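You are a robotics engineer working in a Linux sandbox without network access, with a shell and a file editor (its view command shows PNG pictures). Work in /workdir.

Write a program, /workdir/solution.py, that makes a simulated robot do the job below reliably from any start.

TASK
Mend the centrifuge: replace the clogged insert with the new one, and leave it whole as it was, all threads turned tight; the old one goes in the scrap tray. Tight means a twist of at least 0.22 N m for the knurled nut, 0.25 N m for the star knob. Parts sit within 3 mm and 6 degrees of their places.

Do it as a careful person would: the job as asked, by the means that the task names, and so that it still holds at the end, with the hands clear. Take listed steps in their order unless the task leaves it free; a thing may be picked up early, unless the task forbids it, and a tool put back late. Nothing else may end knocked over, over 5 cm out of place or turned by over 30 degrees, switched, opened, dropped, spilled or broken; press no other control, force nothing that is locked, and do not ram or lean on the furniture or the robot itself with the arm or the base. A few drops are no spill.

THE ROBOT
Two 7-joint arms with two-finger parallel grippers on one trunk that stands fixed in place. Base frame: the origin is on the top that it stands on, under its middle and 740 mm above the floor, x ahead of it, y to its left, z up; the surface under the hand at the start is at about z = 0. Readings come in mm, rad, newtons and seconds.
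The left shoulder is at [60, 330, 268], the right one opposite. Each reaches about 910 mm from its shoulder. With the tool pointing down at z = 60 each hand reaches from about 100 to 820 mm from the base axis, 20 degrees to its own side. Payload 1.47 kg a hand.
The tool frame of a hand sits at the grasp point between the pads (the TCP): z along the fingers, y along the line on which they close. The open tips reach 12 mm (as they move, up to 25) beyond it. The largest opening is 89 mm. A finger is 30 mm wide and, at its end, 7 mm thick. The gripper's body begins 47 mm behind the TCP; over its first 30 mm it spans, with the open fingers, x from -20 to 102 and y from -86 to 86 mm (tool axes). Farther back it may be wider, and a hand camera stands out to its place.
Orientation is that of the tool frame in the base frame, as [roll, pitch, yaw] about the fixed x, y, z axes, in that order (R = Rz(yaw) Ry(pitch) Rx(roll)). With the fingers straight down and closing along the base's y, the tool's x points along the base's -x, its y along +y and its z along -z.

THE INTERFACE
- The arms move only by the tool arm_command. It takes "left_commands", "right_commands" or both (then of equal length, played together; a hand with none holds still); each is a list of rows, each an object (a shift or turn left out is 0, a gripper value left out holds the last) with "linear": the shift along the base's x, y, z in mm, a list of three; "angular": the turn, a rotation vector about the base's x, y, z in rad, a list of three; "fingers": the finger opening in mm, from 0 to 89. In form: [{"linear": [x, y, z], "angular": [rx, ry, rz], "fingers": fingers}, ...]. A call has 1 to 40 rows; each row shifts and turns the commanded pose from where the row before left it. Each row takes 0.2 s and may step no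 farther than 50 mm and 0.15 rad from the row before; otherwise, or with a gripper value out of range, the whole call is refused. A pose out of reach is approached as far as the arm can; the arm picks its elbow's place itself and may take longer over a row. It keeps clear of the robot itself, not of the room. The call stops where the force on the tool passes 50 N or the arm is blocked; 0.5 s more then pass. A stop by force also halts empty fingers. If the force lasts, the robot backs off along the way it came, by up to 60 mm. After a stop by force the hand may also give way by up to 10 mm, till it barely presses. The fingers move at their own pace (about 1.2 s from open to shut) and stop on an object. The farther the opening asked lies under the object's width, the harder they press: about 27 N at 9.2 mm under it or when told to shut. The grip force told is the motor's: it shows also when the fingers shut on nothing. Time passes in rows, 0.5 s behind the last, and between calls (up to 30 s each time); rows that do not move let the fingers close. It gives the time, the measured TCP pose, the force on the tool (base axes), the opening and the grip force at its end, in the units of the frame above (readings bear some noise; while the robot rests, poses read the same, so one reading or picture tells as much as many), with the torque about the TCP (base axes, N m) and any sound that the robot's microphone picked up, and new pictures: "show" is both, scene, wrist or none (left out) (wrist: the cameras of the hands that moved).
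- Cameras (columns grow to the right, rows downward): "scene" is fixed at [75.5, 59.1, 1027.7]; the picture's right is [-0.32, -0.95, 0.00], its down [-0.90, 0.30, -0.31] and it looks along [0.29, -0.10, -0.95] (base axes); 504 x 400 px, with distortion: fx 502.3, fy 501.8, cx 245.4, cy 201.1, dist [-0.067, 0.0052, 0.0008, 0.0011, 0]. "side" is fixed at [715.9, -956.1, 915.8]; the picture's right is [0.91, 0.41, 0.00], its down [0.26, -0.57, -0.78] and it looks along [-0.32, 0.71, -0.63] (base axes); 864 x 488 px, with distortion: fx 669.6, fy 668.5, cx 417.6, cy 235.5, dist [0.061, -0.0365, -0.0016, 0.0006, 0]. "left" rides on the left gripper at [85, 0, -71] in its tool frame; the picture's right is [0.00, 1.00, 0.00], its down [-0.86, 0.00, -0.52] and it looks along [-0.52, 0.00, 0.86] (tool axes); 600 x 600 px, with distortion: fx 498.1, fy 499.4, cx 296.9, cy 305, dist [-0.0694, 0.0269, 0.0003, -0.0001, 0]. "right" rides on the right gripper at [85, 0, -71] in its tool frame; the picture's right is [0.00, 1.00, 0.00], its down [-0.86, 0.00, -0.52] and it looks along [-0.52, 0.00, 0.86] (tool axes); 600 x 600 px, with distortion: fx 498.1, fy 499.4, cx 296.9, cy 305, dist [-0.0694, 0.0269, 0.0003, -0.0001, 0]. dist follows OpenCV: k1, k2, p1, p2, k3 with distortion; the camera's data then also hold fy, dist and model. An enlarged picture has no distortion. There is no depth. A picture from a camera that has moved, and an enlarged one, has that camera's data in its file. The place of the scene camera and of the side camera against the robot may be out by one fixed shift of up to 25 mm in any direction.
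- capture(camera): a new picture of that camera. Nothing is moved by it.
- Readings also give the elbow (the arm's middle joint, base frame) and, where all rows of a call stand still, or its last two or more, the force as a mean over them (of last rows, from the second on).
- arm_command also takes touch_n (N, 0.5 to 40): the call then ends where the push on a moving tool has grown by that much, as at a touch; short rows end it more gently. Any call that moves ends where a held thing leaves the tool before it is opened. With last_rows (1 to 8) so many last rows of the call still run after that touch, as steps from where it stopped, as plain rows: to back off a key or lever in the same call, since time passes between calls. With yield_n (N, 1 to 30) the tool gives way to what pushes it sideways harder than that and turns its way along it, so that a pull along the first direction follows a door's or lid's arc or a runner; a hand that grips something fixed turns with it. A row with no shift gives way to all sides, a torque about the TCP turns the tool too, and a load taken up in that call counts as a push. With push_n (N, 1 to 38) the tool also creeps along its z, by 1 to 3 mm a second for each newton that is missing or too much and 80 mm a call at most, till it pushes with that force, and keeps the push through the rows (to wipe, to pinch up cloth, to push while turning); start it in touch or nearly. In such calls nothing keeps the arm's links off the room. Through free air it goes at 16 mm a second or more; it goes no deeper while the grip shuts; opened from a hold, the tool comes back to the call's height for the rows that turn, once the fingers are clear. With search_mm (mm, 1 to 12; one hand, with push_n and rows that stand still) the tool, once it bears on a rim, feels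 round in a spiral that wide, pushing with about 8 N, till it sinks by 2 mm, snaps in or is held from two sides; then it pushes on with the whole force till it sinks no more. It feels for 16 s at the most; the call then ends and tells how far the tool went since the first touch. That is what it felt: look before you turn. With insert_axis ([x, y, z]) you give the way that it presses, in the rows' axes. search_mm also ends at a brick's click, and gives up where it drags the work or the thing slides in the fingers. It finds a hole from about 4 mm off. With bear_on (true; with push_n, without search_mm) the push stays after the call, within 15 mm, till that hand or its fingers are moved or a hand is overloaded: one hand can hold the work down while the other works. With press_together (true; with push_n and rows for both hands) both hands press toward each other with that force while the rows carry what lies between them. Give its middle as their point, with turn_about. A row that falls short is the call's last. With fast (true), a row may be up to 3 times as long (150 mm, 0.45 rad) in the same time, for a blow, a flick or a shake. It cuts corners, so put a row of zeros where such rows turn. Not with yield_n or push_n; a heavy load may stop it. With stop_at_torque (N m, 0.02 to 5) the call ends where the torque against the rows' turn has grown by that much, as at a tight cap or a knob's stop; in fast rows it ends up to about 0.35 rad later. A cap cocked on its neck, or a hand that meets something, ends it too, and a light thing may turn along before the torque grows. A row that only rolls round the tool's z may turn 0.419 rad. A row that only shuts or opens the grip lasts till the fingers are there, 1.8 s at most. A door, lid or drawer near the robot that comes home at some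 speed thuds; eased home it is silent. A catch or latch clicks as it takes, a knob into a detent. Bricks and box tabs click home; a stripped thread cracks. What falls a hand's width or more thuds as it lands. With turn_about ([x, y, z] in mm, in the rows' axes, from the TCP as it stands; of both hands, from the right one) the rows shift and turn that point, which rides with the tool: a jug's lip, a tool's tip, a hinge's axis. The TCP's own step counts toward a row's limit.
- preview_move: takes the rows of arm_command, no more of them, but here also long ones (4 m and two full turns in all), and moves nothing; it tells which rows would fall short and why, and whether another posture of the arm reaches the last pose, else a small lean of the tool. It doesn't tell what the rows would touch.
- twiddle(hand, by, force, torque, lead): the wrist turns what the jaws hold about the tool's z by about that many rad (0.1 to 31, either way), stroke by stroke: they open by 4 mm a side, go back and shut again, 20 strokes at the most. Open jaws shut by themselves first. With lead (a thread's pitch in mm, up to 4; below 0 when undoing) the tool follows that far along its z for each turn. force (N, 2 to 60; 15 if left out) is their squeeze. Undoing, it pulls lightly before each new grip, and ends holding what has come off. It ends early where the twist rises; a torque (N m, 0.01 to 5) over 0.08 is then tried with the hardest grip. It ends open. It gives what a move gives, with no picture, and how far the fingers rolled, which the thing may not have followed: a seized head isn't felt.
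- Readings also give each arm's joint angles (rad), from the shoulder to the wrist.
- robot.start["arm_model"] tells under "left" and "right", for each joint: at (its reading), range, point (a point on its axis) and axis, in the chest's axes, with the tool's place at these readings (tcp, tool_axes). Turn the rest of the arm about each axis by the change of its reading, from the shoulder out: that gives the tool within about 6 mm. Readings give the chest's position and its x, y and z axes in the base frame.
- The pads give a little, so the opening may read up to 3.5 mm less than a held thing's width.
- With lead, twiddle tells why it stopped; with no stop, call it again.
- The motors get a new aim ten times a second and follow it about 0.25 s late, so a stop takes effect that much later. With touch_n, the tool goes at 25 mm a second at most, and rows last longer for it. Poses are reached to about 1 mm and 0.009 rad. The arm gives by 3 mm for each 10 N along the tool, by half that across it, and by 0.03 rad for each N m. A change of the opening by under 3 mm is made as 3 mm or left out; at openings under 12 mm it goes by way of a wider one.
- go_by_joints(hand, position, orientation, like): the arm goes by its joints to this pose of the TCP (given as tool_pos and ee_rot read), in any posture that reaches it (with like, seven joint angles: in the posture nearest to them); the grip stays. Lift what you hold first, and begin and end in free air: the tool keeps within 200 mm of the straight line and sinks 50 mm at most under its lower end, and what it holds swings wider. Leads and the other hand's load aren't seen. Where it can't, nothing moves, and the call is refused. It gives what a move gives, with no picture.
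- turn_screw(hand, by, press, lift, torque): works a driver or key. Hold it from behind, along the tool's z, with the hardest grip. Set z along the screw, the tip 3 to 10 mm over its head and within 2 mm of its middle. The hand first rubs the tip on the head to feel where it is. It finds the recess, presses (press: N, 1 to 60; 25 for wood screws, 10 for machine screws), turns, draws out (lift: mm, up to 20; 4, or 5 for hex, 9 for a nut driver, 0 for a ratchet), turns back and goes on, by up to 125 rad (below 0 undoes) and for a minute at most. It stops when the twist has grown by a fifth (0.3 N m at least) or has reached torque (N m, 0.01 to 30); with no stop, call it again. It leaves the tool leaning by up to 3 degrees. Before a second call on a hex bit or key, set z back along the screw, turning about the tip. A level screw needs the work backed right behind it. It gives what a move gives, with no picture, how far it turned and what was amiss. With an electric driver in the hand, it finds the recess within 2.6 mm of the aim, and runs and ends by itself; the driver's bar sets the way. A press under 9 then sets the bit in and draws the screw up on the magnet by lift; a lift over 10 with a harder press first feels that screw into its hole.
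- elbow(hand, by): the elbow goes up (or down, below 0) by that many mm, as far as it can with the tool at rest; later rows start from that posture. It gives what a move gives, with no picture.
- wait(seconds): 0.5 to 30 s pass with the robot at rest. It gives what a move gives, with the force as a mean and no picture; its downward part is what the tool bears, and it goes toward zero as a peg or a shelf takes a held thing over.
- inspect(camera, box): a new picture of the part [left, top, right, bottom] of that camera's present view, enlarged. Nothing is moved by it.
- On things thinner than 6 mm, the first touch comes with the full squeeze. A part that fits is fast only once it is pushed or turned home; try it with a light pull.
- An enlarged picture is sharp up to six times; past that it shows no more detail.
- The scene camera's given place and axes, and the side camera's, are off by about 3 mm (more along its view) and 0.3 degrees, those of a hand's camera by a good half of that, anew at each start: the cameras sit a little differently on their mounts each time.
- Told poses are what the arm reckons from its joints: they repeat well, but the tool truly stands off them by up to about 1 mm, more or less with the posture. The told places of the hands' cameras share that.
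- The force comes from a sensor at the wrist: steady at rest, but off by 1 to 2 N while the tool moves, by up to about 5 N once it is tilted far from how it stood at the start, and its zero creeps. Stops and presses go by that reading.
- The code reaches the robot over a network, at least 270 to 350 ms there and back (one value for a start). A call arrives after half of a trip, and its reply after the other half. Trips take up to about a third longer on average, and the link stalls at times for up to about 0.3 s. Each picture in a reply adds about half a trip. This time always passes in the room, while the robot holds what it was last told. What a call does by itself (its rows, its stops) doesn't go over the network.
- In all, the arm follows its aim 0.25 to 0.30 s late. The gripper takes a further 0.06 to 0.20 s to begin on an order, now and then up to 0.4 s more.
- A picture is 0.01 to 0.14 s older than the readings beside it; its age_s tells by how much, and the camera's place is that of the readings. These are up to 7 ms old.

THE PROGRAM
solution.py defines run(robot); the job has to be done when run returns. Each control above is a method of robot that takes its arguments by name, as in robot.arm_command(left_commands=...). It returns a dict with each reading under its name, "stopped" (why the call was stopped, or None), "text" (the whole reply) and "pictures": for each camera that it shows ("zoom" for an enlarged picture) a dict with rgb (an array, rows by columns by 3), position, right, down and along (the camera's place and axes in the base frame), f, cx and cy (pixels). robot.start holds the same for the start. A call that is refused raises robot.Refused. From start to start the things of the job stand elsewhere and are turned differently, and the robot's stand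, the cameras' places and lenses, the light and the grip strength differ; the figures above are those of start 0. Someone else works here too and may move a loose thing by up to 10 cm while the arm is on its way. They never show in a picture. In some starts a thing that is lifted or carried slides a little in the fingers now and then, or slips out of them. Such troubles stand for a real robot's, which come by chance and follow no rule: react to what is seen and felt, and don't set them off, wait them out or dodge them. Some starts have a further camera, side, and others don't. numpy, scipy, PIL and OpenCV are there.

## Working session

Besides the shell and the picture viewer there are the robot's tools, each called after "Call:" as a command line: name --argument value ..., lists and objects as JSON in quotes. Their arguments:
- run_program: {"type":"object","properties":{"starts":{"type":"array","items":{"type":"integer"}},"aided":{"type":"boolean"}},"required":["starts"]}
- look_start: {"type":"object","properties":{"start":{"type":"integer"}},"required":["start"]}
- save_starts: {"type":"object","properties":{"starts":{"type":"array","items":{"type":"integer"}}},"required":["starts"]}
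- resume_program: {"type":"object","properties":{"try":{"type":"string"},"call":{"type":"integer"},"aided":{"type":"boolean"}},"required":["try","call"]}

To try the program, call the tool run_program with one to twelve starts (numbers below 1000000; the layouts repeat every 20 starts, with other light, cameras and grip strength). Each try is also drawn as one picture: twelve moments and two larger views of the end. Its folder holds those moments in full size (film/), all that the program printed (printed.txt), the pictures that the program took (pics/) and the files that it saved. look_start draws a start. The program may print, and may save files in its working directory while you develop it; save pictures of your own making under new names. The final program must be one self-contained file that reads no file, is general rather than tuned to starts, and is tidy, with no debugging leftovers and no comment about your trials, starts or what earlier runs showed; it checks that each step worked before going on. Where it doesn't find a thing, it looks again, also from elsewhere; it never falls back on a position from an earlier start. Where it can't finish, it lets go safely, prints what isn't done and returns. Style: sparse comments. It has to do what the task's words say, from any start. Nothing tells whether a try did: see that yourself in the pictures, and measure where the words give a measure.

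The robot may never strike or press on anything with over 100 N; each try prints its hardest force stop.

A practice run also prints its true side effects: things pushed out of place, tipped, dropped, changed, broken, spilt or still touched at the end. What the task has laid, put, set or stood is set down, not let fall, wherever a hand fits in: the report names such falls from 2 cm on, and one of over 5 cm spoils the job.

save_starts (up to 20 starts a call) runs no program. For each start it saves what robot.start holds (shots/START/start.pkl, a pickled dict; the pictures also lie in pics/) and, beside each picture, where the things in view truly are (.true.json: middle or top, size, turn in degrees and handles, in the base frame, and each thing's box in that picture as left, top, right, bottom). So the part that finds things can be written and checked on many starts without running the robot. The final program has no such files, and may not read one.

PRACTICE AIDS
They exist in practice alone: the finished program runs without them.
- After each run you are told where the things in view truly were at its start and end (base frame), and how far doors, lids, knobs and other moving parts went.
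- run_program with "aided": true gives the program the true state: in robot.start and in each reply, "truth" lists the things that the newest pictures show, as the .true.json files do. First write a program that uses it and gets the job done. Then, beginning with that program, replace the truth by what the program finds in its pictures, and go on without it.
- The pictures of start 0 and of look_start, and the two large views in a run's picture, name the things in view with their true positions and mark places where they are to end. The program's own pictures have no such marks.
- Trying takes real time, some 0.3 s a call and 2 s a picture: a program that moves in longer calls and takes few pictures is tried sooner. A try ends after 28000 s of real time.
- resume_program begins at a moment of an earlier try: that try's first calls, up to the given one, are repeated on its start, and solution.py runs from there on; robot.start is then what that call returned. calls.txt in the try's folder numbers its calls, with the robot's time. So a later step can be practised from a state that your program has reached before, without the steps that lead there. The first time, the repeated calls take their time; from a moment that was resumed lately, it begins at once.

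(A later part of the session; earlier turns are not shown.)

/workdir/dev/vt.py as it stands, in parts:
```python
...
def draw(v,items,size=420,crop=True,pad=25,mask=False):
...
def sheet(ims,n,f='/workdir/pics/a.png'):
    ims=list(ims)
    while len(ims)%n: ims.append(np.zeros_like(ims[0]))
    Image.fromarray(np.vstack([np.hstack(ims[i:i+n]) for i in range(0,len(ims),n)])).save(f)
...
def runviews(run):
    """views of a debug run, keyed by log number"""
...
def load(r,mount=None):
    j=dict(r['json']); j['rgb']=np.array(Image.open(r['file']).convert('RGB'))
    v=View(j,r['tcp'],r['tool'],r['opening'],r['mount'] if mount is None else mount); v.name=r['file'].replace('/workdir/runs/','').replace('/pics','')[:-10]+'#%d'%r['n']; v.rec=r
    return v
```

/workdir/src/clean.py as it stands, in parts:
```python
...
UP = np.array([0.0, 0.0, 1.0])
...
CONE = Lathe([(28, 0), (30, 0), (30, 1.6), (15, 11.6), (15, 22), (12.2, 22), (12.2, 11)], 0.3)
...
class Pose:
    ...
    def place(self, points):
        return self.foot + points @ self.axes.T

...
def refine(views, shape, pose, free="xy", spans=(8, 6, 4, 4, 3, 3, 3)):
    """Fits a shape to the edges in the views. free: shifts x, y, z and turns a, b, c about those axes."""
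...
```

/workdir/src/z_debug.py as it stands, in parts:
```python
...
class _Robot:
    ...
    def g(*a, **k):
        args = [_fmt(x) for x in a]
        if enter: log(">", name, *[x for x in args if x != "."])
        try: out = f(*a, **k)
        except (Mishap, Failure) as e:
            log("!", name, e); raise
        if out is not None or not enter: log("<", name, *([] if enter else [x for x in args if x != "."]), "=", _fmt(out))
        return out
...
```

Call:
run_program --starts '[27,28,29,31,32,33,34,35,36,37,38,39]' --aided true

```text
start 27: the program ran to its end; ended at 1045 s after 480 calls; force stops 0; side effects: none; picture: runs/016_start27/film.png
truly, at the start (base frame, mm): new insert middle [182.0, 80.0, 27.0], turned -126.0 degrees; outer cover middle [320.0, -50.0, 99.0], turned -90.0 degrees; star knob middle [320.0, -50.0, 180.0], turned -90.0 degrees; scrap tray top [225.0, -388.0, 4.0], turned -114.0 degrees; leaflet middle [531.0, 244.0, 133.0], turned -85.0 degrees
truly, at the end (base frame, mm): new insert middle [320.0, -50.0, 67.0], turned 133.0 degrees; outer cover middle [320.0, -50.0, 99.0], turned -90.0 degrees; star knob middle [320.0, -50.0, 180.0], turned 8.0 degrees; scrap tray top [225.0, -388.0, 4.0], turned -114.0 degrees; rotor liner box middle [610.0, -470.0, 35.0], turned -76.0 degrees
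the separator cone is not where it was; looking again
The centrifuge is mended.
t 1044.8

start 28: the program ran to its end; ended at 1111 s after 493 calls; force stops 0; side effects: none; picture: runs/016_start28/film.png
truly, at the start (base frame, mm): new insert middle [204.0, 110.0, 27.0], turned -2.0 degrees; outer cover middle [370.0, -100.0, 99.0], turned -90.0 degrees; star knob middle [370.0, -100.0, 180.0], turned -90.0 degrees; scrap tray top [218.0, -439.0, 4.0], turned -74.0 degrees; leaflet middle [568.0, 160.0, 133.0], turned -91.0 degrees
truly, at the end (base frame, mm): new insert middle [370.0, -100.0, 67.0], turned -7.0 degrees; outer cover middle [370.0, -99.0, 99.0], turned -87.0 degrees; star knob middle [370.0, -100.0, 180.0], turned 16.0 degrees; clogged insert middle [219.0, -440.0, 31.0], turned 34.0 degrees; scrap tray top [218.0, -439.0, 4.0], turned -74.0 degrees; rotor liner box middle [660.0, -520.0, 35.0], turned -76.0 degrees
The centrifuge is mended.
t 1110.7

start 29: the program ran to its end; ended at 1093 s after 502 calls; force stops 0; side effects: none; picture: runs/016_start29/film.png
truly, at the start (base frame, mm): new insert middle [273.0, 214.0, 27.0], turned 60.0 degrees; outer cover middle [370.0, 0.0, 99.0], turned -90.0 degrees; star knob middle [370.0, 0.0, 180.0], turned -90.0 degrees; scrap tray top [314.0, -299.0, 4.0], turned -114.0 degrees; scrap tray middle [314.0, -299.0, 15.0], turned -114.0 degrees; leaflet middle [628.0, 268.0, 133.0], turned -96.0 degrees
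truly, at the end (base frame, mm): new insert middle [370.0, 0.0, 67.0], turned 158.0 degrees; outer cover middle [370.0, 0.0, 99.0], turned -94.0 degrees; star knob middle [370.0, 0.0, 180.0], turned 129.0 degrees; clogged insert middle [312.0, -295.0, 31.0], turned -114.0 degrees; scrap tray top [314.0, -299.0, 4.0], turned -114.0 degrees; rotor liner box middle [660.0, -420.0, 35.0], turned -76.0 degrees
the clogged insert is not where it was; looking again
The centrifuge is mended.
t 1093.0

start 31: the program ran to its end; ended at 1141 s after 483 calls; force stops 0; side effects: none; picture: runs/016_start31/film.png
truly, at the start (base frame, mm): new insert middle [305.0, 106.0, 27.0], turned 64.0 degrees; outer cover middle [370.0, -100.0, 99.0], turned -90.0 degrees; star knob middle [370.0, -100.0, 180.0], turned -90.0 degrees; scrap tray top [337.0, -378.0, 4.0], turned -67.0 degrees; scrap tray middle [337.0, -378.0, 15.0], turned -67.0 degrees
truly, at the end (base frame, mm): new insert middle [370.0, -100.0, 67.0], turned 160.0 degrees; outer cover middle [370.0, -100.0, 99.0], turned -90.0 degrees; star knob middle [370.0, -100.0, 180.0], turned -1.0 degrees; clogged insert middle [337.0, -374.0, 31.0], turned 58.0 degrees; scrap tray top [337.0, -378.0, 4.0], turned -67.0 degrees; rotor liner box middle [660.0, -520.0, 35.0], turned -76.0 degrees; scrap tray middle [337.0, -378.0, 15.0], turned -67.0 degrees
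the rotor cover is not where it was; looking again
The centrifuge is mended.
t 1140.5

start 32: the program ran to its end; ended at 1140 s after 490 calls; force stops 0; side effects: none; picture: runs/016_start32/film.png
truly, at the start (base frame, mm): new insert middle [162.0, -13.0, 27.0], turned -5.0 degrees; outer cover middle [270.0, -150.0, 99.0], turned -90.0 degrees; star knob middle [270.0, -150.0, 180.0], turned -90.0 degrees; scrap tray top [201.0, -467.0, 4.0], turned -78.0 degrees; scrap tray middle [201.0, -467.0, 15.0], turned -78.0 degrees; leaflet middle [544.0, -20.0, 133.0], turned -91.0 degrees
truly, at the end (base frame, mm): new insert middle [270.0, -150.0, 67.0], turned -67.0 degrees; outer cover middle [270.0, -150.0, 99.0], turned -85.0 degrees; star knob middle [270.0, -150.0, 180.0], turned 119.0 degrees; clogged insert middle [203.0, -464.0, 31.0], turned -174.0 degrees; scrap tray top [201.0, -467.0, 4.0], turned -78.0 degrees; rotor liner box middle [560.0, -570.0, 35.0], turned -76.0 degrees
the rotor cover slipped out of the fingers; looking again
The centrifuge is mended.
t 1140.1

start 33: the program ran to its end; ended at 1101 s after 479 calls; force stops 0; side effects: none; picture: runs/016_start33/film.png
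truly, at the start (base frame, mm): new insert middle [210.0, 218.0, 27.0], turned 162.0 degrees; outer cover middle [270.0, -50.0, 99.0], turned -90.0 degrees; star knob middle [270.0, -50.0, 180.0], turned -90.0 degrees; scrap tray top [288.0, -416.0, 4.0], turned -123.0 degrees; leaflet middle [539.0, 145.0, 133.0], turned -101.0 degrees
truly, at the end (base frame, mm): new insert middle [270.0, -50.0, 67.0], turned 171.0 degrees; outer cover middle [270.0, -50.0, 99.0], turned -91.0 degrees; star knob middle [270.0, -50.0, 180.0], turned -109.0 degrees; clogged insert middle [288.0, -415.0, 31.0], turned -163.0 degrees; scrap tray top [288.0, -416.0, 4.0], turned -123.0 degrees; rotor liner box middle [560.0, -470.0, 35.0], turned -76.0 degrees
the thrust collar is not where it was; looking again
The centrifuge is mended.
t 1100.9

start 34: the program ran to its end; ended at 1553 s after 800 calls; force stops 0; side effects: none; picture: runs/016_start34/film.png
truly, at the start (base frame, mm): new insert middle [320.0, 116.0, 27.0], turned 49.0 degrees; outer cover middle [320.0, 0.0, 99.0], turned -90.0 degrees; star knob middle [320.0, 0.0, 180.0], turned -90.0 degrees; scrap tray top [361.0, -240.0, 4.0], turned -86.0 degrees; leaflet middle [524.0, 216.0, 133.0], turned -92.0 degrees; scrap tray middle [361.0, -240.0, 15.0], turned -86.0 degrees
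truly, at the end (base frame, mm): new insert middle [320.0, 0.0, 67.0], turned 100.0 degrees; separator cone middle [170.0, -99.0, 11.0], turned 58.0 degrees; rotor cover middle [449.0, -449.0, 42.0], turned -159.0 degrees; thrust collar middle [175.0, 0.0, 6.0], turned -101.0 degrees; outer cover middle [550.0, -150.0, 71.0], turned -122.0 degrees; knurled nut middle [326.0, -425.0, 7.0], turned -74.0 degrees; star knob middle [175.0, 100.0, 11.0], turned -30.0 degrees; clogged insert middle [366.0, -238.0, 31.0], turned -125.0 degrees; scrap tray top [361.0, -240.0, 4.0], turned -86.0 degrees; rotor liner box middle [610.0, -420.0, 35.0], turned -76.0 degrees
the right arm did not arrive; looking again
something is under the separator cone; looking again
something is under the separator cone; looking again
something is under the separator cone; looking again
something is under the separator cone; looking again
something is under the separator cone; looking again
something is under the separator cone; looking again
something is under the separator cone; looking again
Stopped: something is under the separator cone. Not done: fit the separator cone, fit the rotor cover, fit the knurled nut, fit the thrust collar, fit the outer cover, fit the star knob
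t 1553.3

start 35: the program ran to its end; ended at 1064 s after 482 calls; force stops 0; side effects: none; picture: runs/016_start35/film.png
truly, at the start (base frame, mm): new insert middle [218.0, 196.0, 27.0], turned -133.0 degrees; outer cover middle [370.0, 0.0, 99.0], turned -90.0 degrees; star knob middle [370.0, 0.0, 180.0], turned -90.0 degrees; scrap tray top [350.0, -363.0, 4.0], turned -99.0 degrees; leaflet middle [610.0, 257.0, 133.0], turned -86.0 degrees; scrap tray middle [350.0, -363.0, 15.0], turned -99.0 degrees
truly, at the end (base frame, mm): new insert middle [370.0, 0.0, 67.0], turned -175.0 degrees; outer cover middle [370.0, 0.0, 99.0], turned -90.0 degrees; star knob middle [370.0, 0.0, 180.0], turned 21.0 degrees; clogged insert middle [349.0, -363.0, 31.0], turned 67.0 degrees; scrap tray top [350.0, -363.0, 4.0], turned -99.0 degrees; rotor liner box middle [660.0, -420.0, 35.0], turned -76.0 degrees; scrap tray middle [350.0, -363.0, 15.0], turned -99.0 degrees
The centrifuge is mended.
t 1064.1

start 36: the program ran to its end; ended at 1228 s after 598 calls; force stops 0; side effects: none; picture: runs/016_start36/film.png
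truly, at the start (base frame, mm): new insert middle [302.0, 309.0, 27.0], turned -17.0 degrees; outer cover middle [370.0, 150.0, 99.0], turned -90.0 degrees; star knob middle [370.0, 150.0, 180.0], turned -90.0 degrees; scrap tray top [216.0, -196.0, 4.0], turned -72.0 degrees; leaflet middle [614.0, 260.0, 133.0], turned -76.0 degrees
truly, at the end (base frame, mm): new insert middle [370.0, 150.0, 67.0], turned 61.0 degrees; outer cover middle [370.0, 150.0, 99.0], turned -90.0 degrees; star knob middle [370.0, 150.0, 180.0], turned 73.0 degrees; clogged insert middle [215.0, -195.0, 31.0], turned -92.0 degrees; scrap tray top [216.0, -196.0, 4.0], turned -72.0 degrees
the rotor cover slipped out of the fingers; looking again
the star knob does not go on; looking again
The centrifuge is mended.
t 1227.4

start 37: the program ran to its end; ended at 970 s after 444 calls; force stops 0; side effects: none; picture: runs/016_start37/film.png
truly, at the start (base frame, mm): new insert middle [224.0, 156.0, 27.0], turned 114.0 degrees; outer cover middle [270.0, 0.0, 99.0], turned -90.0 degrees; star knob middle [270.0, 0.0, 180.0], turned -90.0 degrees; scrap tray top [270.0, -310.0, 4.0], turned -115.0 degrees; scrap tray middle [270.0, -310.0, 15.0], turned -115.0 degrees; leaflet middle [532.0, 117.0, 133.0], turned -84.0 degrees
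truly, at the end (base frame, mm): new insert middle [270.0, 0.0, 67.0], turned 99.0 degrees; rotor cover middle [270.0, 0.0, 80.0], turned -89.0 degrees; thrust collar middle [551.0, -225.0, 6.0], turned -121.0 degrees; outer cover middle [301.0, 251.0, 71.0], turned -80.0 degrees; knurled nut middle [150.0, 100.0, 7.0], turned -42.0 degrees; star knob middle [375.0, -175.0, 11.0], turned -64.0 degrees; clogged insert middle [270.0, -312.0, 31.0], turned -127.0 degrees; scrap tray top [270.0, -310.0, 4.0], turned -115.0 degrees; rotor liner box middle [560.0, -420.0, 35.0], turned -76.0 degrees
there is no way to the new insert; looking again
the right arm did not arrive; looking again
the right arm did not arrive; looking again
the right arm did not arrive; looking again
the right arm did not arrive; looking again
the right arm did not arrive; looking again
the right arm did not arrive; looking again
the right arm did not arrive; looking again
the right arm did not arrive; looking again
Stopped: the right arm did not arrive. Not done: fit the knurled nut, fit the thrust collar, fit the outer cover, fit the star knob
t 969.7

start 38: the program ran to its end; ended at 1112 s after 493 calls; force stops 0; side effects: none; picture: runs/016_start38/film.png
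truly, at the start (base frame, mm): new insert middle [185.0, 274.0, 27.0], turned -128.0 degrees; outer cover middle [320.0, 100.0, 99.0], turned -90.0 degrees; star knob middle [320.0, 100.0, 180.0], turned -90.0 degrees; scrap tray top [149.0, -143.0, 4.0], turned -118.0 degrees; leaflet middle [524.0, 282.0, 133.0], turned -89.0 degrees
truly, at the end (base frame, mm): new insert middle [320.0, 100.0, 67.0], turned -57.0 degrees; outer cover middle [320.0, 100.0, 99.0], turned -89.0 degrees; star knob middle [320.0, 100.0, 180.0], turned 72.0 degrees; clogged insert middle [151.0, -142.0, 31.0], turned 96.0 degrees; scrap tray top [149.0, -143.0, 4.0], turned -118.0 degrees
The centrifuge is mended.
t 1112.1

start 39: the program ran to its end; ended at 1063 s after 486 calls; force stops 0; side effects: none; picture: runs/016_start39/film.png
truly, at the start (base frame, mm): new insert middle [349.0, 321.0, 27.0], turned -124.0 degrees; outer cover middle [320.0, 100.0, 99.0], turned -90.0 degrees; star knob middle [320.0, 100.0, 180.0], turned -90.0 degrees; scrap tray top [146.0, -156.0, 4.0], turned -103.0 degrees; leaflet middle [576.0, 279.0, 133.0], turned -90.0 degrees
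truly, at the end (base frame, mm): new insert middle [320.0, 100.0, 67.0], turned -26.0 degrees; outer cover middle [320.0, 100.0, 99.0], turned -89.0 degrees; star knob middle [320.0, 100.0, 180.0], turned 141.0 degrees; clogged insert middle [144.0, -156.0, 31.0], turned -40.0 degrees; scrap tray top [146.0, -156.0, 4.0], turned -103.0 degrees
the knurled nut slipped out of the fingers; looking again
The centrifuge is mended.
t 1062.4
```

```bash
cd /workdir; L=runs/016_start37/log.txt; n=$(grep -n "did not arrive" $L | head -1 | cut -d: -f1); sed -n "$((n-6)),$((n+12))p" $L | cut -c1-330; echo; n=$(grep -n "no way to the new" $L | head -1 | cut -d: -f1); sed -n "$((n-12)),$((n+25))p" $L | cut -c1-200
```

```text
772 #310       truth knurled nut err [-0.1, -0.9, -0.5]
774 #311   r send<follow<go 2 [149.5, 98.7, 122.9] q7 107 F [-0.7, 0.4, -0.4] Tz 0.01 w 59.8 0.0  
775 #312   r send<feel<pick_up 5 [149.5, 98.8, 122.0] q7 107 F [-0.3, 0.4, -0.4] Tz 0.01 w 59.8 0.0  
775 #313    sight NUT P([149.71, 98.89, 0.0] y20 l0 s0.81) d [-0.18, -0.23, 0.0]
775 #313       truth knurled nut err [-0.3, -1.1, -0.5]
777 #314   r send<follow<go 11 [149.5, 97.8, 119.8] q7 109 F [-0.1, 0.3, -0.4] Tz 0.01 w 59.8 0.1  
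777 #314 ! pick_up the right arm did not arrive
777 #314 ! fetch the right arm did not arrive
777 #314 ! install the right arm did not arrive
777 #314 > recover knurled nut
778 #315   r send<fingers<back_off 1 [149.7, 98.0, 120.0] q7 108 F [-0.1, 0.4, -0.4] Tz 0.0 w 59.8 0.0  
780 #316   r send<feel<back_off 2 [149.6, 97.5, 145.2] q7 107 F [-0.4, 0.5, -0.6] Tz -0.01 w 59.8 0.1  
780 #316 > search knurled nut
784 #318   r send<follow<travel 13 [222.4, 37.9, 420.1] q7 45 F [-0.3, 0.7, -0.7] Tz -0.03 w 88.9 0.0  
784 #318 < travel right -31.0 = -113.8
786 #319   r send<rest<overlook 3 [222.4, 38.1, 419.8] q7 45 F [-0.3, 0.6, -0.6] Tz -0.03 w 88.9 0.1  
786 #320 < find_upright knurled nut 0.6 = P([148.66, 100.63, 0.0] y0 l0 s0.99)
789 #322   r send<follow<travel 5 [142.6, 64.0, 419.9] q7 43 F [-0.1, 0.4, -0.5] Tz -0.01 w 88.9 0.1  
789 #322 < travel right -31.0 = -101.8

555 #224 < travel right 0 45 = -116.8
555 #225    sight_load INSERT P([251.02, -499.1, 102.16] y-38 l0 s0.86) d [0.81, 0.32, 0.06]
555 #225       truth new insert err [0.1, -1.1, 0.2]
562 #226   r send<feel<set_down 15 [250.5, -500.1, 31.3] q7 -70 F [-0.8, 0.3, 0.3] Tz 0.0 w 63.7 26.1 stopped in row 13 (right hand): the force on the tool changed by as much as was asked; the 
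564 #227   r send<fingers<release 1 [250.5, -500.1, 31.3] q7 -70 F [-0.6, 0.2, -0.4] Tz 0.01 w 81.7 0.0  
564 #228    sight INSERT P([251.48, -499.99, 0.0] y-38 l0 s0.89) d [0.01, 0.03, 0.0]
564 #228       truth new insert err [0.5, -1.0, 0.0]
566 #229   r send<follow<go 5 [250.4, -499.6, 94.5] q7 -72 F [-0.3, 0.2, -0.5] Tz 0.01 w 81.7 0.0  
566 #229 > pick_up right new insert
566 #230   preview right hand would fall short: row 14 (row 14: the arm would meet the robot's body; short by 85.0 mm and 0.105 rad; another posture of the arm reaches the last pose)
566 #230 < travel right 45 63.3 89 = None
566 #230 < pick_up = False
566 #230 ! fetch there is no way to the new insert
566 #230 ! install there is no way to the new insert
566 #230 > recover new insert
568 #231   r send<fingers<back_off 1 [250.3, -499.7, 94.3] q7 -72 F [-0.3, 0.3, -0.6] Tz 0.0 w 81.7 0.1  
570 #232   r send<feel<back_off 2 [250.2, -499.6, 119.2] q7 -73 F [-0.4, 0.0, -0.6] Tz 0.0 w 81.7 0.0  
570 #232 > search new insert
575 #234   r send<follow<travel 16 [247.6, -496.4, 420.5] q7 8 F [-0.7, 0.4, -0.5] Tz 0.01 w 88.9 0.0  
575 #234 < travel right -31.0 = -221.6
576 #235   r send<rest<overlook 3 [247.6, -496.3, 420.4] q7 9 F [-0.5, 0.5, -0.4] Tz 0.0 w 88.9 0.1  
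576 #236 < find_upright new insert 0.6 = P([252.59, -499.78, 0.0] y0 l0 s0.99)
580 #238   r send<follow<travel 2 [246.6, -496.2, 420.3] q7 9 F [-0.5, 0.2, -0.2] Tz 0.01 w 88.9 0.2  
580 #238 < travel right -31.0 = -221.6
582 #239   r send<rest<overlook 3 [246.6, -496.2, 420.3] q7 9 F [-0.5, 0.3, -0.5] Tz 0.01 w 88.9 0.1  
582 #240 < find_tray = None
582 #240 > install new insert
582 #240 > fetch new insert
582 #240 > pick_up right new insert
590 #242   r send<follow<travel 25 [249.1, -500.6, 113.9] q7 136 F [-0.9, 0.4, -0.3] Tz -0.04 w 88.9 0.1  
590 #242 < travel right 45 63.3 89 = -356.4
592 #243   r send<feel<pick_up 1 [249.0, -499.8, 98.4] q7 135 F [-0.6, 0.4, -0.1] Tz -0.03 w 88.9 0.1  
592 #244    sight INSERT P([253.1, -499.2, 0.0] y0 l0 s0.91) d [0.51, 0.58, 0.0]
592 #244       truth new insert err [2.1, -0.2, 0.0]
594 #245   r send<follow<go 2 [249.0, -499.7, 98.5] q7 135 F [-0.8, 0.4, -0.3] Tz -0.04 w 88.9 0.0  
598 #246   r send<feel<pick_up 4 [249.7, -499.9, 35.9] q7 132 F [-0.6, 0.4, -0.3] Tz -0.05 w 88.9 0.0  
598 #247    sight INSERT P([252.31, -499.39, 0.0] y0 l0 s0.78) d [-0.79, -0.19, 0.0]
598 #247       truth new insert err [1.3, -0.4, 0.0]
```

```bash
cd /workdir; L=runs/016_start34/log.txt; n=$(grep -n "did not arrive" $L | head -1 | cut -d: -f1); sed -n "$((n-6)),$((n+1))p" $L | cut -c1-330; echo; n=$(grep -n "something is under" $L | head -1 | cut -d: -f1); sed -n "$((n-42)),$((n+3))p" $L | cut -c1-200
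```

```text
646 #281   r send<follow<go 2 [313.5, 3.9, 160.3] q7 -47 F [-3.6, -2.1, -1.4] Tz -0.02 w 30.0 27.9  
648 #282   r send<follow<go 2 [313.6, 4.1, 159.7] q7 -47 F [-4.7, -4.7, 0.8] Tz -0.06 w 30.0 27.9  
649 #283   r send<feel<put_on 19 [313.8, 4.2, 158.6] q7 -47 F [-2.1, -2.3, -0.7] Tz -0.03 w 30.0 27.6 stopped in row 3 (right hand): the force on the tool changed by as much as was asked; the  
650 #284   r send<follow<go 2 [313.8, 4.2, 159.6] q7 -47 F [-5.0, -6.0, -2.7] Tz -0.06 w 30.0 28.2  
652 #285   r send<follow<go 2 [313.7, 4.4, 160.9] q7 -47 F [-2.6, -6.6, -1.6] Tz -0.06 w 30.0 27.3  
653 #286   r send<follow<go 2 [313.0, 4.6, 159.8] q7 -46 F [-2.1, -11.3, 1.4] Tz -0.01 w 30.0 28.6  
653 #286 ! put_on the right arm did not arrive
653 #286 ! install the right arm did not arrive

703 #314   r send<follow<go 2 [307.2, 4.0, 207.3] q7 -63 F [-0.2, -0.1, -0.4] Tz -0.01 w 29.6 27.8  
705 #315   r send<feel<put_on 40 [307.8, 4.3, 204.2] q7 -62 F [0.0, -0.2, 0.3] Tz 0.0 w 29.6 27.9 stopped in row 5 (right hand): the force on the tool changed by as much as was asked; the  
706 #316   r send<follow<go 2 [307.0, 4.1, 207.4] q7 -64 F [-0.1, -0.1, -0.6] Tz -0.01 w 29.6 27.5  
708 #317   r send<follow<go 2 [309.3, 4.7, 207.2] q7 -63 F [-0.1, -0.1, -0.5] Tz -0.01 w 29.6 27.9  
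710 #318   r send<feel<put_on 40 [310.2, 4.7, 202.8] q7 -62 F [1.7, -0.5, 0.9] Tz 0.0 w 29.6 28.2 stopped in row 6 (right hand): the force on the tool changed by as much as was asked; the  
711 #319   r send<follow<go 2 [309.2, 5.4, 205.8] q7 -63 F [0.1, 0.1, -0.7] Tz -0.05 w 29.6 28.2  
712 #320   r send<follow<go 2 [308.6, 7.3, 206.0] q7 -62 F [0.2, -0.5, -0.6] Tz -0.03 w 29.6 28.0  
714 #321   r send<feel<put_on 40 [308.4, 7.4, 206.0] q7 -62 F [-0.5, -0.5, 0.3] Tz -0.02 w 29.6 28.3 stopped in row 3 (right hand): the force on the tool changed by as much as was asked; the  
715 #322   r send<follow<go 2 [308.3, 7.2, 208.6] q7 -63 F [0.0, -0.1, -0.6] Tz -0.02 w 29.6 27.9  
717 #323   r send<follow<go 2 [307.6, 8.4, 208.2] q7 -63 F [0.1, -0.2, -0.6] Tz -0.01 w 29.6 27.7  
718 #324   r send<feel<put_on 40 [307.4, 8.1, 206.0] q7 -62 F [-0.3, -0.7, 0.6] Tz -0.04 w 29.6 28.0 stopped in row 5 (right hand): the force on the tool changed by as much as was asked; the  
720 #325   r send<follow<go 2 [307.5, 8.2, 209.1] q7 -63 F [0.2, 0.2, -0.5] Tz -0.05 w 29.6 28.0  
721 #326   r send<follow<go 2 [306.1, 8.0, 208.8] q7 -63 F [0.2, -0.2, -0.7] Tz -0.01 w 29.6 27.8  
723 #327   r send<feel<put_on 40 [306.3, 7.9, 205.7] q7 -62 F [0.1, -0.2, 0.2] Tz -0.03 w 29.6 27.3 stopped in row 4 (right hand): the force on the tool changed by as much as was asked; the  
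724 #328   r send<follow<go 2 [305.9, 8.0, 209.0] q7 -63 F [0.3, 0.0, -0.4] Tz -0.04 w 29.6 28.0  
726 #329   r send<follow<go 2 [304.3, 7.2, 208.5] q7 -63 F [0.4, -0.1, -0.5] Tz -0.04 w 29.6 28.6  
728 #330   r send<feel<put_on 40 [304.4, 6.9, 204.6] q7 -62 F [0.2, -0.1, 0.1] Tz -0.05 w 29.6 27.9 stopped in row 5 (right hand): the force on the tool changed by as much as was asked; the  
729 #331   r send<follow<go 2 [304.2, 6.6, 207.7] q7 -63 F [0.1, 0.0, -0.6] Tz -0.02 w 29.6 27.5  
730 #332   r send<follow<go 2 [303.3, 5.8, 207.7] q7 -63 F [0.4, 0.1, -0.6] Tz -0.05 w 29.6 27.7  
732 #333   r send<feel<put_on 40 [303.2, 6.5, 204.0] q7 -62 F [0.2, 0.0, 0.7] Tz -0.04 w 29.6 27.7 stopped in row 5 (right hand): the force on the tool changed by as much as was asked; the  
734 #334   r send<follow<go 2 [303.2, 5.3, 207.1] q7 -63 F [0.1, 0.0, -0.4] Tz -0.03 w 29.6 28.1  
735 #335   r send<follow<go 2 [304.6, 4.1, 206.8] q7 -63 F [0.3, -0.4, -0.7] Tz -0.01 w 29.6 28.5  
737 #336   r send<feel<put_on 40 [304.4, 5.2, 204.1] q7 -62 F [0.1, 0.0, 0.5] Tz -0.06 w 29.6 28.4 stopped in row 5 (right hand): the force on the tool changed by as much as was asked; the  
738 #337   r send<follow<go 2 [304.7, 4.3, 207.2] q7 -63 F [0.8, -0.4, -0.5] Tz -0.03 w 29.6 27.9  
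740 #338   r send<follow<go 2 [305.5, 3.1, 207.3] q7 -63 F [0.1, -0.1, -0.4] Tz -0.02 w 29.6 27.6  
742 #339   r send<feel<put_on 40 [305.8, 3.5, 204.2] q7 -62 F [1.1, 1.9, 0.8] Tz -0.01 w 29.6 27.3 stopped in row 5 (right hand): the force on the tool changed by as much as was asked; the  
743 #340   r send<follow<go 2 [305.0, 2.4, 207.2] q7 -64 F [0.2, 0.1, -0.5] Tz -0.03 w 29.6 28.0  
745 #341   r send<follow<go 2 [307.7, 3.0, 207.3] q7 -63 F [0.2, -0.1, -0.3] Tz -0.01 w 29.6 28.0  
746 #342   r send<feel<put_on 40 [307.5, 3.6, 203.9] q7 -63 F [0.2, 0.1, 0.7] Tz -0.01 w 29.6 28.2 stopped in row 5 (right hand): the force on the tool changed by as much as was asked; the  
748 #343   r send<follow<go 2 [307.7, 3.1, 207.4] q7 -63 F [0.4, -0.2, -0.4] Tz -0.02 w 29.6 28.1  
749 #344   r send<follow<go 2 [308.6, 4.1, 206.8] q7 -63 F [0.2, -0.2, -0.4] Tz -0.02 w 29.6 27.8  
749 #344 < put_on = False
749 #344 > stand right
749 #344 > set_down right
759 #346   r send<follow<travel 40 [195.0, -87.6, 103.4] q7 72 F [0.3, -0.2, -0.6] Tz -0.02 w 29.6 27.6  
763 #347   r send<follow<travel 5 [178.2, -104.8, 97.6] q7 134 F [0.3, 0.0, -0.4] Tz 0.0 w 29.6 27.7  
763 #347 < travel right 45 45 = -251.6
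763 #348    sight_load CONE P([173.31, -89.84, 62.89] y103 l2 s0.48) d [-0.11, 1.26, 3.26]
763 #348       truth separator cone err [-2.7, 9.5, 4.9]
767 #349   r send<feel<set_down 13 [178.5, -105.1, 56.7] q7 133 F [-0.1, 0.1, -0.3] Tz -0.05 w 29.6 28.1 stopped in row 3 (right hand): the force on the tool changed by as much as was asked; the  
767 #350    sight_load CONE P([172.96, -88.93, 22.17] y103 l2 s0.60) d [-0.64, 1.29, 0.21]
767 #350       truth separator cone err [-3.0, 10.5, 5.2]
767 #350 ! set_down something is under the separator cone
767 #350 ! stand something is under the separator cone
767 #350 ! install something is under the separator cone
767 #350 > recover separator cone
```

```bash
cd /workdir; L=runs/016_start34/log.txt; n=$(grep -n "> install separator cone" $L | head -1 | cut -d: -f1); sed -n "$n,$((n+42))p" $L | cut -c1-130; grep -n -B3 -A14 "> take_off separator" $L | cut -c1-130 | head -24; grep -A9 "> park separator" $L | head -0;  grep "CONE\|truth separator" $L | sed -n 1,12p | cut -c1-130
```

```text
566 #236 > install separator cone
566 #236 > fetch separator cone
566 #236 > pick_up right separator cone
566 #237   preview right hand would fall short: row 16 (row 16: the arm would meet the robot's body; short by 53.0 mm and 0.192 ra
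573 #239   r send<follow<travel 27 [177.4, -94.8, 74.2] q7 10 F [-0.8, 0.1, -0.9] Tz 0.04 w 54.8 0.0  
573 #239 < travel right 45 26.6 55 = -101.9
574 #240   r send<feel<pick_up 1 [176.2, -94.7, 67.1] q7 11 F [-0.5, -0.1, -0.9] Tz 0.02 w 54.8 0.1  
574 #241    sight CONE P([175.64, -102.85, 0.0] y-108 l0 s0.89) d [-0.24, -1.01, 0.0]
574 #241       truth separator cone err [-0.4, -3.8, 0.0]
576 #242   r send<follow<go 2 [177.5, -96.3, 67.5] q7 10 F [-0.4, 0.0, -0.9] Tz 0.0 w 54.8 0.1  
578 #243   r send<feel<pick_up 2 [177.4, -96.2, 40.4] q7 13 F [-0.4, 0.1, -0.6] Tz 0.0 w 54.8 0.1  
578 #244    sight CONE P([175.9, -100.98, 0.0] y-108 l0 s0.85) d [0.26, 1.86, 0.0]
578 #244       truth separator cone err [-0.1, -2.0, 0.0]
580 #245   r send<follow<go 2 [177.6, -94.2, 40.4] q7 13 F [-0.4, -0.1, -1.1] Tz 0.01 w 54.8 0.0  
582 #246   r send<fingers<close_on 1 [177.6, -94.3, 40.5] q7 13 F [-0.8, -0.2, -0.1] Tz 0.02 w 30.0 28.3  
584 #247   r send<follow<go 4 [177.5, -94.6, 60.2] q7 11 F [-0.3, -0.1, -1.2] Tz 0.0 w 30.0 27.3  
584 #247 < pick_up = True
584 #247 > put_on separator cone
591 #249   r send<follow<travel 27 [314.0, 2.1, 250.5] q7 -72 F [-0.3, -0.2, -0.9] Tz 0.01 w 30.0 27.5  
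591 #249 < travel right 45 120.0 None = -23.4
591 #250    sight_load CONE P([323.41, -2.25, 210.41] y-30 l0 s0.92) d [3.32, -1.3, 0.42]
591 #250       truth separator cone err [4.4, -2.2, 0.4]
593 #251   r send<follow<go 3 [311.6, 3.6, 239.5] q7 -69 F [-0.3, -0.3, -0.8] Tz 0.01 w 30.0 28.1  
602 #252   r send<feel<put_on 40 [311.3, 4.1, 164.0] q7 -51 F [-0.6, -1.4, 3.1] Tz -0.02 w 30.0 27.9  
605 #253   r send<feel<put_on 20 [313.1, 2.9, 158.0] q7 -49 F [2.7, 0.1, -0.2] Tz -0.01 w 30.0 27.6 stopped in row 7 (right hand):
606 #254   r send<follow<go 2 [312.9, 2.9, 160.5] q7 -49 F [3.2, -1.4, -1.5] Tz 0.03 w 30.0 27.7  
607 #255   r send<follow<go 2 [312.8, 2.9, 160.7] q7 -49 F [3.1, -1.6, -1.1] Tz 0.01 w 30.0 27.8  
609 #256   r send<feel<put_on 19 [313.2, 3.4, 158.5] q7 -48 F [2.2, -1.9, 1.1] Tz -0.01 w 30.0 27.5 stopped in row 4 (right hand):
610 #257   r send<follow<go 2 [312.9, 2.9, 160.9] q7 -49 F [4.1, -1.5, -1.6] Tz 0.01 w 30.0 27.7  
612 #258   r send<follow<go 2 [312.8, 3.4, 160.7] q7 -49 F [5.2, -3.7, -0.8] Tz -0.01 w 30.0 27.7  
613 #259   r send<follow<go 2 [312.6, 4.5, 160.8] q7 -49 F [5.9, -5.8, 0.0] Tz 0.01 w 30.0 27.7  
615 #260   r send<feel<put_on 19 [312.6, 4.0, 159.9] q7 -49 F [0.6, -0.9, -0.1] Tz 0.01 w 30.0 27.8 stopped in row 3 (right hand):
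616 #261   r send<follow<go 2 [312.6, 4.2, 163.3] q7 -50 F [0.0, -0.3, -1.0] Tz 0.0 w 30.0 28.0  
617 #262   r send<follow<go 2 [312.4, 3.8, 163.1] q7 -49 F [3.0, -1.7, -0.6] Tz 0.01 w 30.0 28.1  
619 #263   r send<follow<go 2 [312.2, 3.9, 163.0] q7 -49 F [6.2, -2.4, -0.4] Tz 0.03 w 30.0 28.0  
621 #264   r send<feel<put_on 21 [312.2, 4.1, 159.8] q7 -47 F [0.5, -0.6, -0.3] Tz 0.01 w 30.0 27.4 stopped in row 5 (right hand):
622 #265   r send<follow<go 2 [312.3, 4.1, 162.7] q7 -48 F [-0.3, -0.2, -1.0] Tz 0.0 w 30.0 28.0  
623 #266   r send<follow<go 2 [311.9, 3.3, 162.6] q7 -48 F [3.3, -0.5, -0.6] Tz 0.02 w 30.0 27.8  
625 #267   r send<follow<go 2 [311.2, 2.7, 162.9] q7 -48 F [6.6, -1.0, -0.5] Tz 0.02 w 30.0 28.1  
626 #268   r send<feel<put_on 21 [311.5, 3.4, 161.0] q7 -47 F [0.5, -0.3, -0.5] Tz 0.03 w 30.0 27.1 stopped in row 4 (right hand):
628 #269   r send<follow<go 2 [311.3, 3.3, 164.0] q7 -48 F [0.0, -0.2, -0.9] Tz -0.01 w 30.0 27.9  
629 #270   r send<follow<go 2 [310.8, 2.1, 164.0] q7 -48 F [1.3, -0.2, -0.7] Tz 0.0 w 30.0 27.9  
631 #271   r send<feel<put_on 22 [311.4, 3.4, 161.0] q7 -47 F [2.5, 0.7, -0.3] Tz 0.07 w 30.0 28.0 stopped in row 6 (right hand): 
222-415 #177       truth rotor cover err [0.5, -0.4, 0.0]
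223-418 #178   r send<follow<go 3 [450.0, -449.5, 124.3] q7 0 F [-0.4, -0.2, -0.5] Tz -0.02 w 60.0 0.0  
224-418 #178 > park separator cone
225:418 #178 > take_off separator cone
226-427 #180   r send<follow<travel 40 [314.4, 3.5, 245.0] q7 -67 F [-0.1, -0.3, -0.4] Tz 0.01 w 55.2 0.0  
227-427 #180 < travel right 45 119.6 55 = -23.3
228-433 #181   r send<feel<take_off 6 [314.3, 3.0, 125.8] q7 -44 F [-0.5, -0.4, -0.4] Tz 0.03 w 55.2 0.0  
229-433 #182    sight CONE P([321.01, -0.27, 85.24] y-30 l0 s0.70) d [0.36, -0.58, 0.24]
230-433 #182       truth separator cone err [1.0, -0.3, 0.2]
231-435 #183   r send<follow<go 2 [315.5, 2.7, 124.6] q7 -44 F [-0.3, -0.4, -0.4] Tz 0.01 w 55.2 0.0  
232-436 #184   r send<follow<go 2 [314.2, 2.0, 125.5] q7 -44 F [-0.4, -0.2, -0.5] Tz 0.01 w 55.2 0.0  
233-438 #185   r send<fingers<close_on 1 [314.3, 2.2, 125.8] q7 -44 F [-0.2, -0.1, 0.1] Tz 0.0 w 30.0 27.8  
234-438 #186    sight_load CONE P([320.68, -0.61, 85.27] y-30 l0 s0.67) d [-0.33, -0.35, 0.27]
235-438 #186       truth separator cone err [0.7, -0.6, 0.3]
236-440 #187   r send<feel<take_off 1 [314.2, 2.1, 135.4] q7 -46 F [-0.3, -0.2, -1.0] Tz 0.02 w 30.0 27.4  
237-443 #188   r send<follow<go 7 [314.1, 2.3, 246.3] q7 -68 F [-0.5, -0.2, -0.8] Tz 0.02 w 30.0 28.0  
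238-443 #188 > stand right
239-443 #188 > set_down right
433 #182    sight CONE P([321.01, -0.27, 85.24] y-30 l0 s0.70) d [0.36, -0.58, 0.24]
433 #182       truth separator cone err [1.0, -0.3, 0.2]
438 #186    sight_load CONE P([320.68, -0.61, 85.27] y-30 l0 s0.67) d [-0.33, -0.35, 0.27]
438 #186       truth separator cone err [0.7, -0.6, 0.3]
450 #192    sight_load CONE P([175.57, -100.0, 54.84] y-108 l0 s0.86) d [0.28, -0.06, -0.15]
450 #192       truth separator cone err [-0.4, -1.0, -0.2]
457 #195    sight CONE P([175.88, -101.84, 0.0] y-108 l0 s0.85) d [-0.11, -1.34, 0.0]
457 #195       truth separator cone err [-0.1, -2.8, 0.0]
574 #241    sight CONE P([175.64, -102.85, 0.0] y-108 l0 s0.89) d [-0.24, -1.01, 0.0]
574 #241       truth separator cone err [-0.4, -3.8, 0.0]
578 #244    sight CONE P([175.9, -100.98, 0.0] y-108 l0 s0.85) d [0.26, 1.86, 0.0]
578 #244       truth separator cone err [-0.1, -2.0, 0.0]
```

```bash
cd /workdir; L=runs/016_start37/log.txt;  n=$(grep -n "did not arrive" $L | head -1 | cut -d: -f1); sed -n "$((n-14)),$((n-6))p" $L | cut -c1-130; grep -n -A16 "> park knurled" $L | head -0; n=$(grep -n "> park rotor" $L | head -1 | cut -d: -f1); sed -n "$((n-12)),$((n))p" $L | cut -c1-130;  sed -n "311,314p" runs/016_start37/calls.txt | cut -c1-300; grep -n "#31[01234] " $L | cut -c1-200 | head -0
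```

```text
766 #306   r send<follow<go 4 [270.3, -0.0, 230.0] q7 36 F [-0.2, 0.4, -0.4] Tz 0.01 w 59.8 0.0  
766 #306 > install knurled nut
766 #306 > fetch knurled nut
766 #306 > pick_up right knurled nut
770 #308   r send<follow<travel 14 [150.1, 99.4, 138.4] q7 92 F [-0.3, 0.5, -0.4] Tz 0.01 w 59.8 0.0  
770 #308 < travel right 0.0 41.1 60 = -176.8
772 #309   r send<feel<pick_up 4 [150.5, 98.7, 123.0] q7 107 F [-0.2, 0.2, -0.5] Tz 0.01 w 59.8 0.1  
772 #310    sight NUT P([149.89, 99.12, 0.0] y20 l0 s0.80) d [0.21, 0.28, 0.0]
772 #310       truth knurled nut err [-0.1, -0.9, -0.5]
372 #152   r send<follow<go 5 [269.0, -0.4, 233.3] q7 -149 F [-0.3, 0.1, -1.3] Tz 0.01 w 36.7 25.9  
372 #152 > stand right
372 #152 > set_down right
380 #154   r send<follow<travel 32 [150.7, 100.0, 99.5] q7 61 F [0.0, -0.2, -1.2] Tz 0.02 w 36.7 25.8  
380 #154 < travel right 0.0 45 = -161.8
380 #155    sight_load NUT P([150.32, 98.79, 71.83] y20 l1 s0.74) d [-0.22, -0.46, 0.05]
380 #155       truth knurled nut err [0.3, -0.1, 0.3]
386 #156   r send<feel<set_down 14 [150.4, 100.1, 28.0] q7 63 F [0.0, 0.2, -0.4] Tz 0.01 w 36.7 26.1 stopped in row 11 (right hand
387 #157   r send<fingers<release 1 [150.3, 100.1, 28.0] q7 63 F [-0.1, -0.2, -0.5] Tz 0.01 w 60.1 0.1  
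387 #158    sight NUT P([149.68, 98.84, 0.0] y20 l0 s0.67) d [-0.33, -0.1, 0.0]
387 #158       truth knurled nut err [-0.3, -1.2, -0.5]
390 #159   r send<follow<go 3 [150.4, 99.6, 53.9] q7 62 F [-0.3, 0.2, -0.6] Tz 0.01 w 60.1 0.0  
390 #159 > park rotor cover
311 773.6 s arm_command
312 774.8 s arm_command
313 775.2 s capture
314 776.7 s arm_command
```

```bash
cd /workdir/dev; cat > t10.py <<'E'
from vt import *
names={'KNOB':'knob','COVER':'outer','COLLAR':'collar','NUT':'nut','BOWL':'rotor cover','CONE':'cone','INSERT':'insert'}
import collections
S=collections.defaultdict(list)
for run in sorted(glob.glob('/workdir/runs/016*')+glob.glob('/workdir/runs/013*')):
    run=os.path.basename(run); d,V=runviews(run)
    for n,r in V.items():
        for caller,who,shape,f0,a0,f1,a1,s in r['fits']:
            if who!='sight_load' or shape not in names: continue
            sh=globals()[shape]; mid=f1+a1[:,2]*sh.height/2
            ts=[t for k,t in r['truth'].items() if names[shape] in k]
            if not ts: continue
            t=min(ts,key=lambda t:np.linalg.norm(mid-t['centre']))
            v=load(r); p=refine([v],sh,Pose(f1,a1),'xyzab')
            m2=p.place(sh.height/2*UP)
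            S[shape].append((t['tilt'],p.lean,np.linalg.norm((mid-t['centre'])[:2]),np.linalg.norm((m2-t['centre'])[:2]),s,p.support))
            if t['tilt']>=3 or p.lean>4: print(run,n,caller,shape,'tilt',t['tilt'],'fit %.1f'%p.lean,'err',(mid-t['centre']).round(1),(m2-t['centre']).round(1),'s %.2f %.2f'%(s,p.support))
for k,a in S.items():
    a=np.array(a); g=a[a[:,0]<3]; print(k,len(a),'lean fit med %.1f max %.1f | exy med %.1f max %.1f -> %.1f %.1f'%(np.median(g[:,1]),g[:,1].max(),np.median(g[:,2]),g[:,2].max(),np.median(g[:,3]),g[:,3].max()))
E
python3 t10.py | cut -c1-150
```

```text
016_start34 294 put_on CONE tilt 14 fit 1.1 err [ 8.5 -4.6  2.6] [ 7.3 -4.7  2.8] s 0.57 0.55
016_start34 348 set_down CONE tilt 46 fit 1.2 err [-2.7  9.5  4.9] [-2.8  9.9  4.8] s 0.48 0.50
016_start34 350 set_down CONE tilt 41 fit 1.8 err [-3.  10.5  5.2] [-2.8 10.6  5.1] s 0.60 0.60
016_start34 366 put_on CONE tilt 41 fit 2.2 err [10.5 -4.3  5. ] [11.2 -4.4  4.7] s 0.47 0.48
016_start34 419 set_down CONE tilt 47 fit 1.5 err [-3.1 10.1  3.9] [-3.  10.2  4. ] s 0.53 0.52
016_start34 421 set_down CONE tilt 42 fit 1.8 err [-3.4 11.1  4.9] [-3.2 10.8  4.8] s 0.59 0.59
016_start34 437 put_on CONE tilt 43 fit 1.8 err [ 5.9 -3.7  4.7] [ 6.6 -3.6  4.5] s 0.48 0.48
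016_start34 494 set_down CONE tilt 45 fit 2.2 err [0.  5.9 5.6] [0.3 5.2 5.7] s 0.46 0.46
016_start34 496 set_down CONE tilt 40 fit 2.4 err [-2.5 11.2  5.8] [-2.4 11.6  5.5] s 0.57 0.59
016_start34 512 put_on CONE tilt 40 fit 1.8 err [10.2 -4.2  4.8] [10.6 -4.3  4.5] s 0.48 0.48
016_start34 569 set_down CONE tilt 42 fit 1.5 err [-3.1  9.5  4.9] [-3.   9.7  5. ] s 0.47 0.49
016_start34 571 set_down CONE tilt 37 fit 1.7 err [-4.3 12.4  5.2] [-3.9 11.   5.2] s 0.64 0.64
016_start34 587 put_on CONE tilt 38 fit 1.1 err [10.5 -4.3  4. ] [11.1 -4.6  3.9] s 0.55 0.55
016_start34 642 set_down CONE tilt 45 fit 2.8 err [-3.6 11.4  5.8] [-3.3 11.3  5.7] s 0.44 0.45
016_start34 644 set_down CONE tilt 42 fit 3.4 err [-3.7 13.1  5.5] [-3.1 11.8  5.3] s 0.52 0.54
016_start34 660 put_on CONE tilt 42 fit 2.0 err [ 6.  -3.6  5.2] [ 5.6 -3.4  5.2] s 0.48 0.48
016_start34 715 set_down CONE tilt 44 fit 2.2 err [-3.6 10.6  4.7] [-3.2 10.4  4.6] s 0.47 0.50
016_start34 717 set_down CONE tilt 39 fit 2.1 err [-2.8 10.4  4.8] [-2.6 10.3  4.8] s 0.56 0.56
016_start34 733 put_on CONE tilt 39 fit 0.8 err [10.9 -3.8  3.9] [11.2 -3.8  4. ] s 0.51 0.53
016_start34 788 set_down CONE tilt 45 fit 3.6 err [-8.8 20.8  5.8] [-9.  21.   5.4] s 0.44 0.39
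016_start34 790 set_down CONE tilt 42 fit 2.8 err [-12.2  32.2   4.4] [-12.   31.6   4.4] s 0.58 0.60
016_start34 794 set_down CONE tilt 42 fit 2.2 err [-13.9  37.3   4.6] [-13.2  36.1   4.6] s 0.60 0.57
016_start34 796 set_down CONE tilt 39 fit 2.9 err [-18.4  50.5   3.9] [-17.9  49.2   4. ] s 0.73 0.72
016_start36 279 put_on CONE tilt 1 fit 4.3 err [-2.4  6.4  0.1] [-0.6  2.8  0.3] s 0.66 0.84
016_start39 257 put_on CONE tilt 6 fit 4.9 err [-5.   6.4 -1.4] [-0.9  1.7 -0.2] s 0.59 0.84
KNOB 46 lean fit med 1.6 max 3.4 | exy med 0.8 max 6.9 -> 1.1 6.4
COVER 45 lean fit med 0.3 max 0.8 | exy med 0.8 max 2.4 -> 0.8 2.0
COLLAR 44 lean fit med 0.9 max 1.6 | exy med 0.9 max 2.6 -> 0.9 2.5
NUT 44 lean fit med 0.9 max 1.8 | exy med 0.8 max 2.1 -> 0.9 1.7
BOWL 47 lean fit med 0.7 max 1.2 | exy med 0.8 max 1.8 -> 0.9 2.0
CONE 93 lean fit med 0.4 max 4.3 | exy med 1.2 max 6.8 -> 1.1 4.6
INSERT 72 lean fit med 0.3 max 1.1 | exy med 1.1 max 2.8 -> 1.1 2.8
```

```bash
cd /workdir/dev; cat > t10.py <<'E'
from vt import *
ims=[]
for run,n in (('016_start34',192),('016_start34',250),('016_start36',279),('016_start39',257),('016_start34',294),('016_start34',348)):
    d,V=runviews(run); r=V[n]; v=load(r); f=r['fits'][0]
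    t=[t for k,t in r['truth'].items() if 'cone' in k][0]; print(n,t,f[3].round(1),f[5].round(1))
    ims.append(draw(v,[(CONE,Pose(f[5],f[6]))],size=440))
sheet(ims,3)
E
python3 t10.py | cut -c1-220
```

```text
192 {'name': 'separator cone', 'centre': [176.0, -99.0, 66.0], 'size': [60.0, 57.0, 22.0], 'yaw': -168.0, 'tilt': 0, 'foot_top_z': [54.0, 77.0]} [175.3 -99.9  55. ] [ 175.6 -100.    54.8]
250 {'name': 'separator cone', 'centre': [319.0, 0.0, 221.0], 'size': [60.0, 57.0, 22.0], 'yaw': -90.0, 'tilt': 0, 'foot_top_z': [210.0, 232.0]} [320.1  -1.  210. ] [323.4  -2.3 210.4]
279 {'name': 'separator cone', 'centre': [370.0, 150.0, 101.0], 'size': [60.0, 57.0, 22.0], 'yaw': -92.0, 'tilt': 1, 'foot_top_z': [89.0, 113.0]} [370.9 150.3  90.9] [367.6 156.2  90.1]
257 {'name': 'separator cone', 'centre': [320.0, 100.0, 100.0], 'size': [60.0, 57.0, 22.0], 'yaw': -89.0, 'tilt': 6, 'foot_top_z': [85.0, 115.0]} [319.8 100.6  89.4] [315.  106.3  87.6]
294 {'name': 'separator cone', 'centre': [320.0, 0.0, 222.0], 'size': [60.0, 57.0, 22.0], 'yaw': -88.0, 'tilt': 14, 'foot_top_z': [202.0, 243.0]} [323.8  -2.1 211.1] [328.5  -4.5 213.6]
348 {'name': 'separator cone', 'centre': [176.0, -99.0, 69.0], 'size': [60.0, 57.0, 22.0], 'yaw': 40.0, 'tilt': 46, 'foot_top_z': [34.0, 105.0]} [173.4 -91.1  59.6] [173.3 -89.8  62.9]
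```

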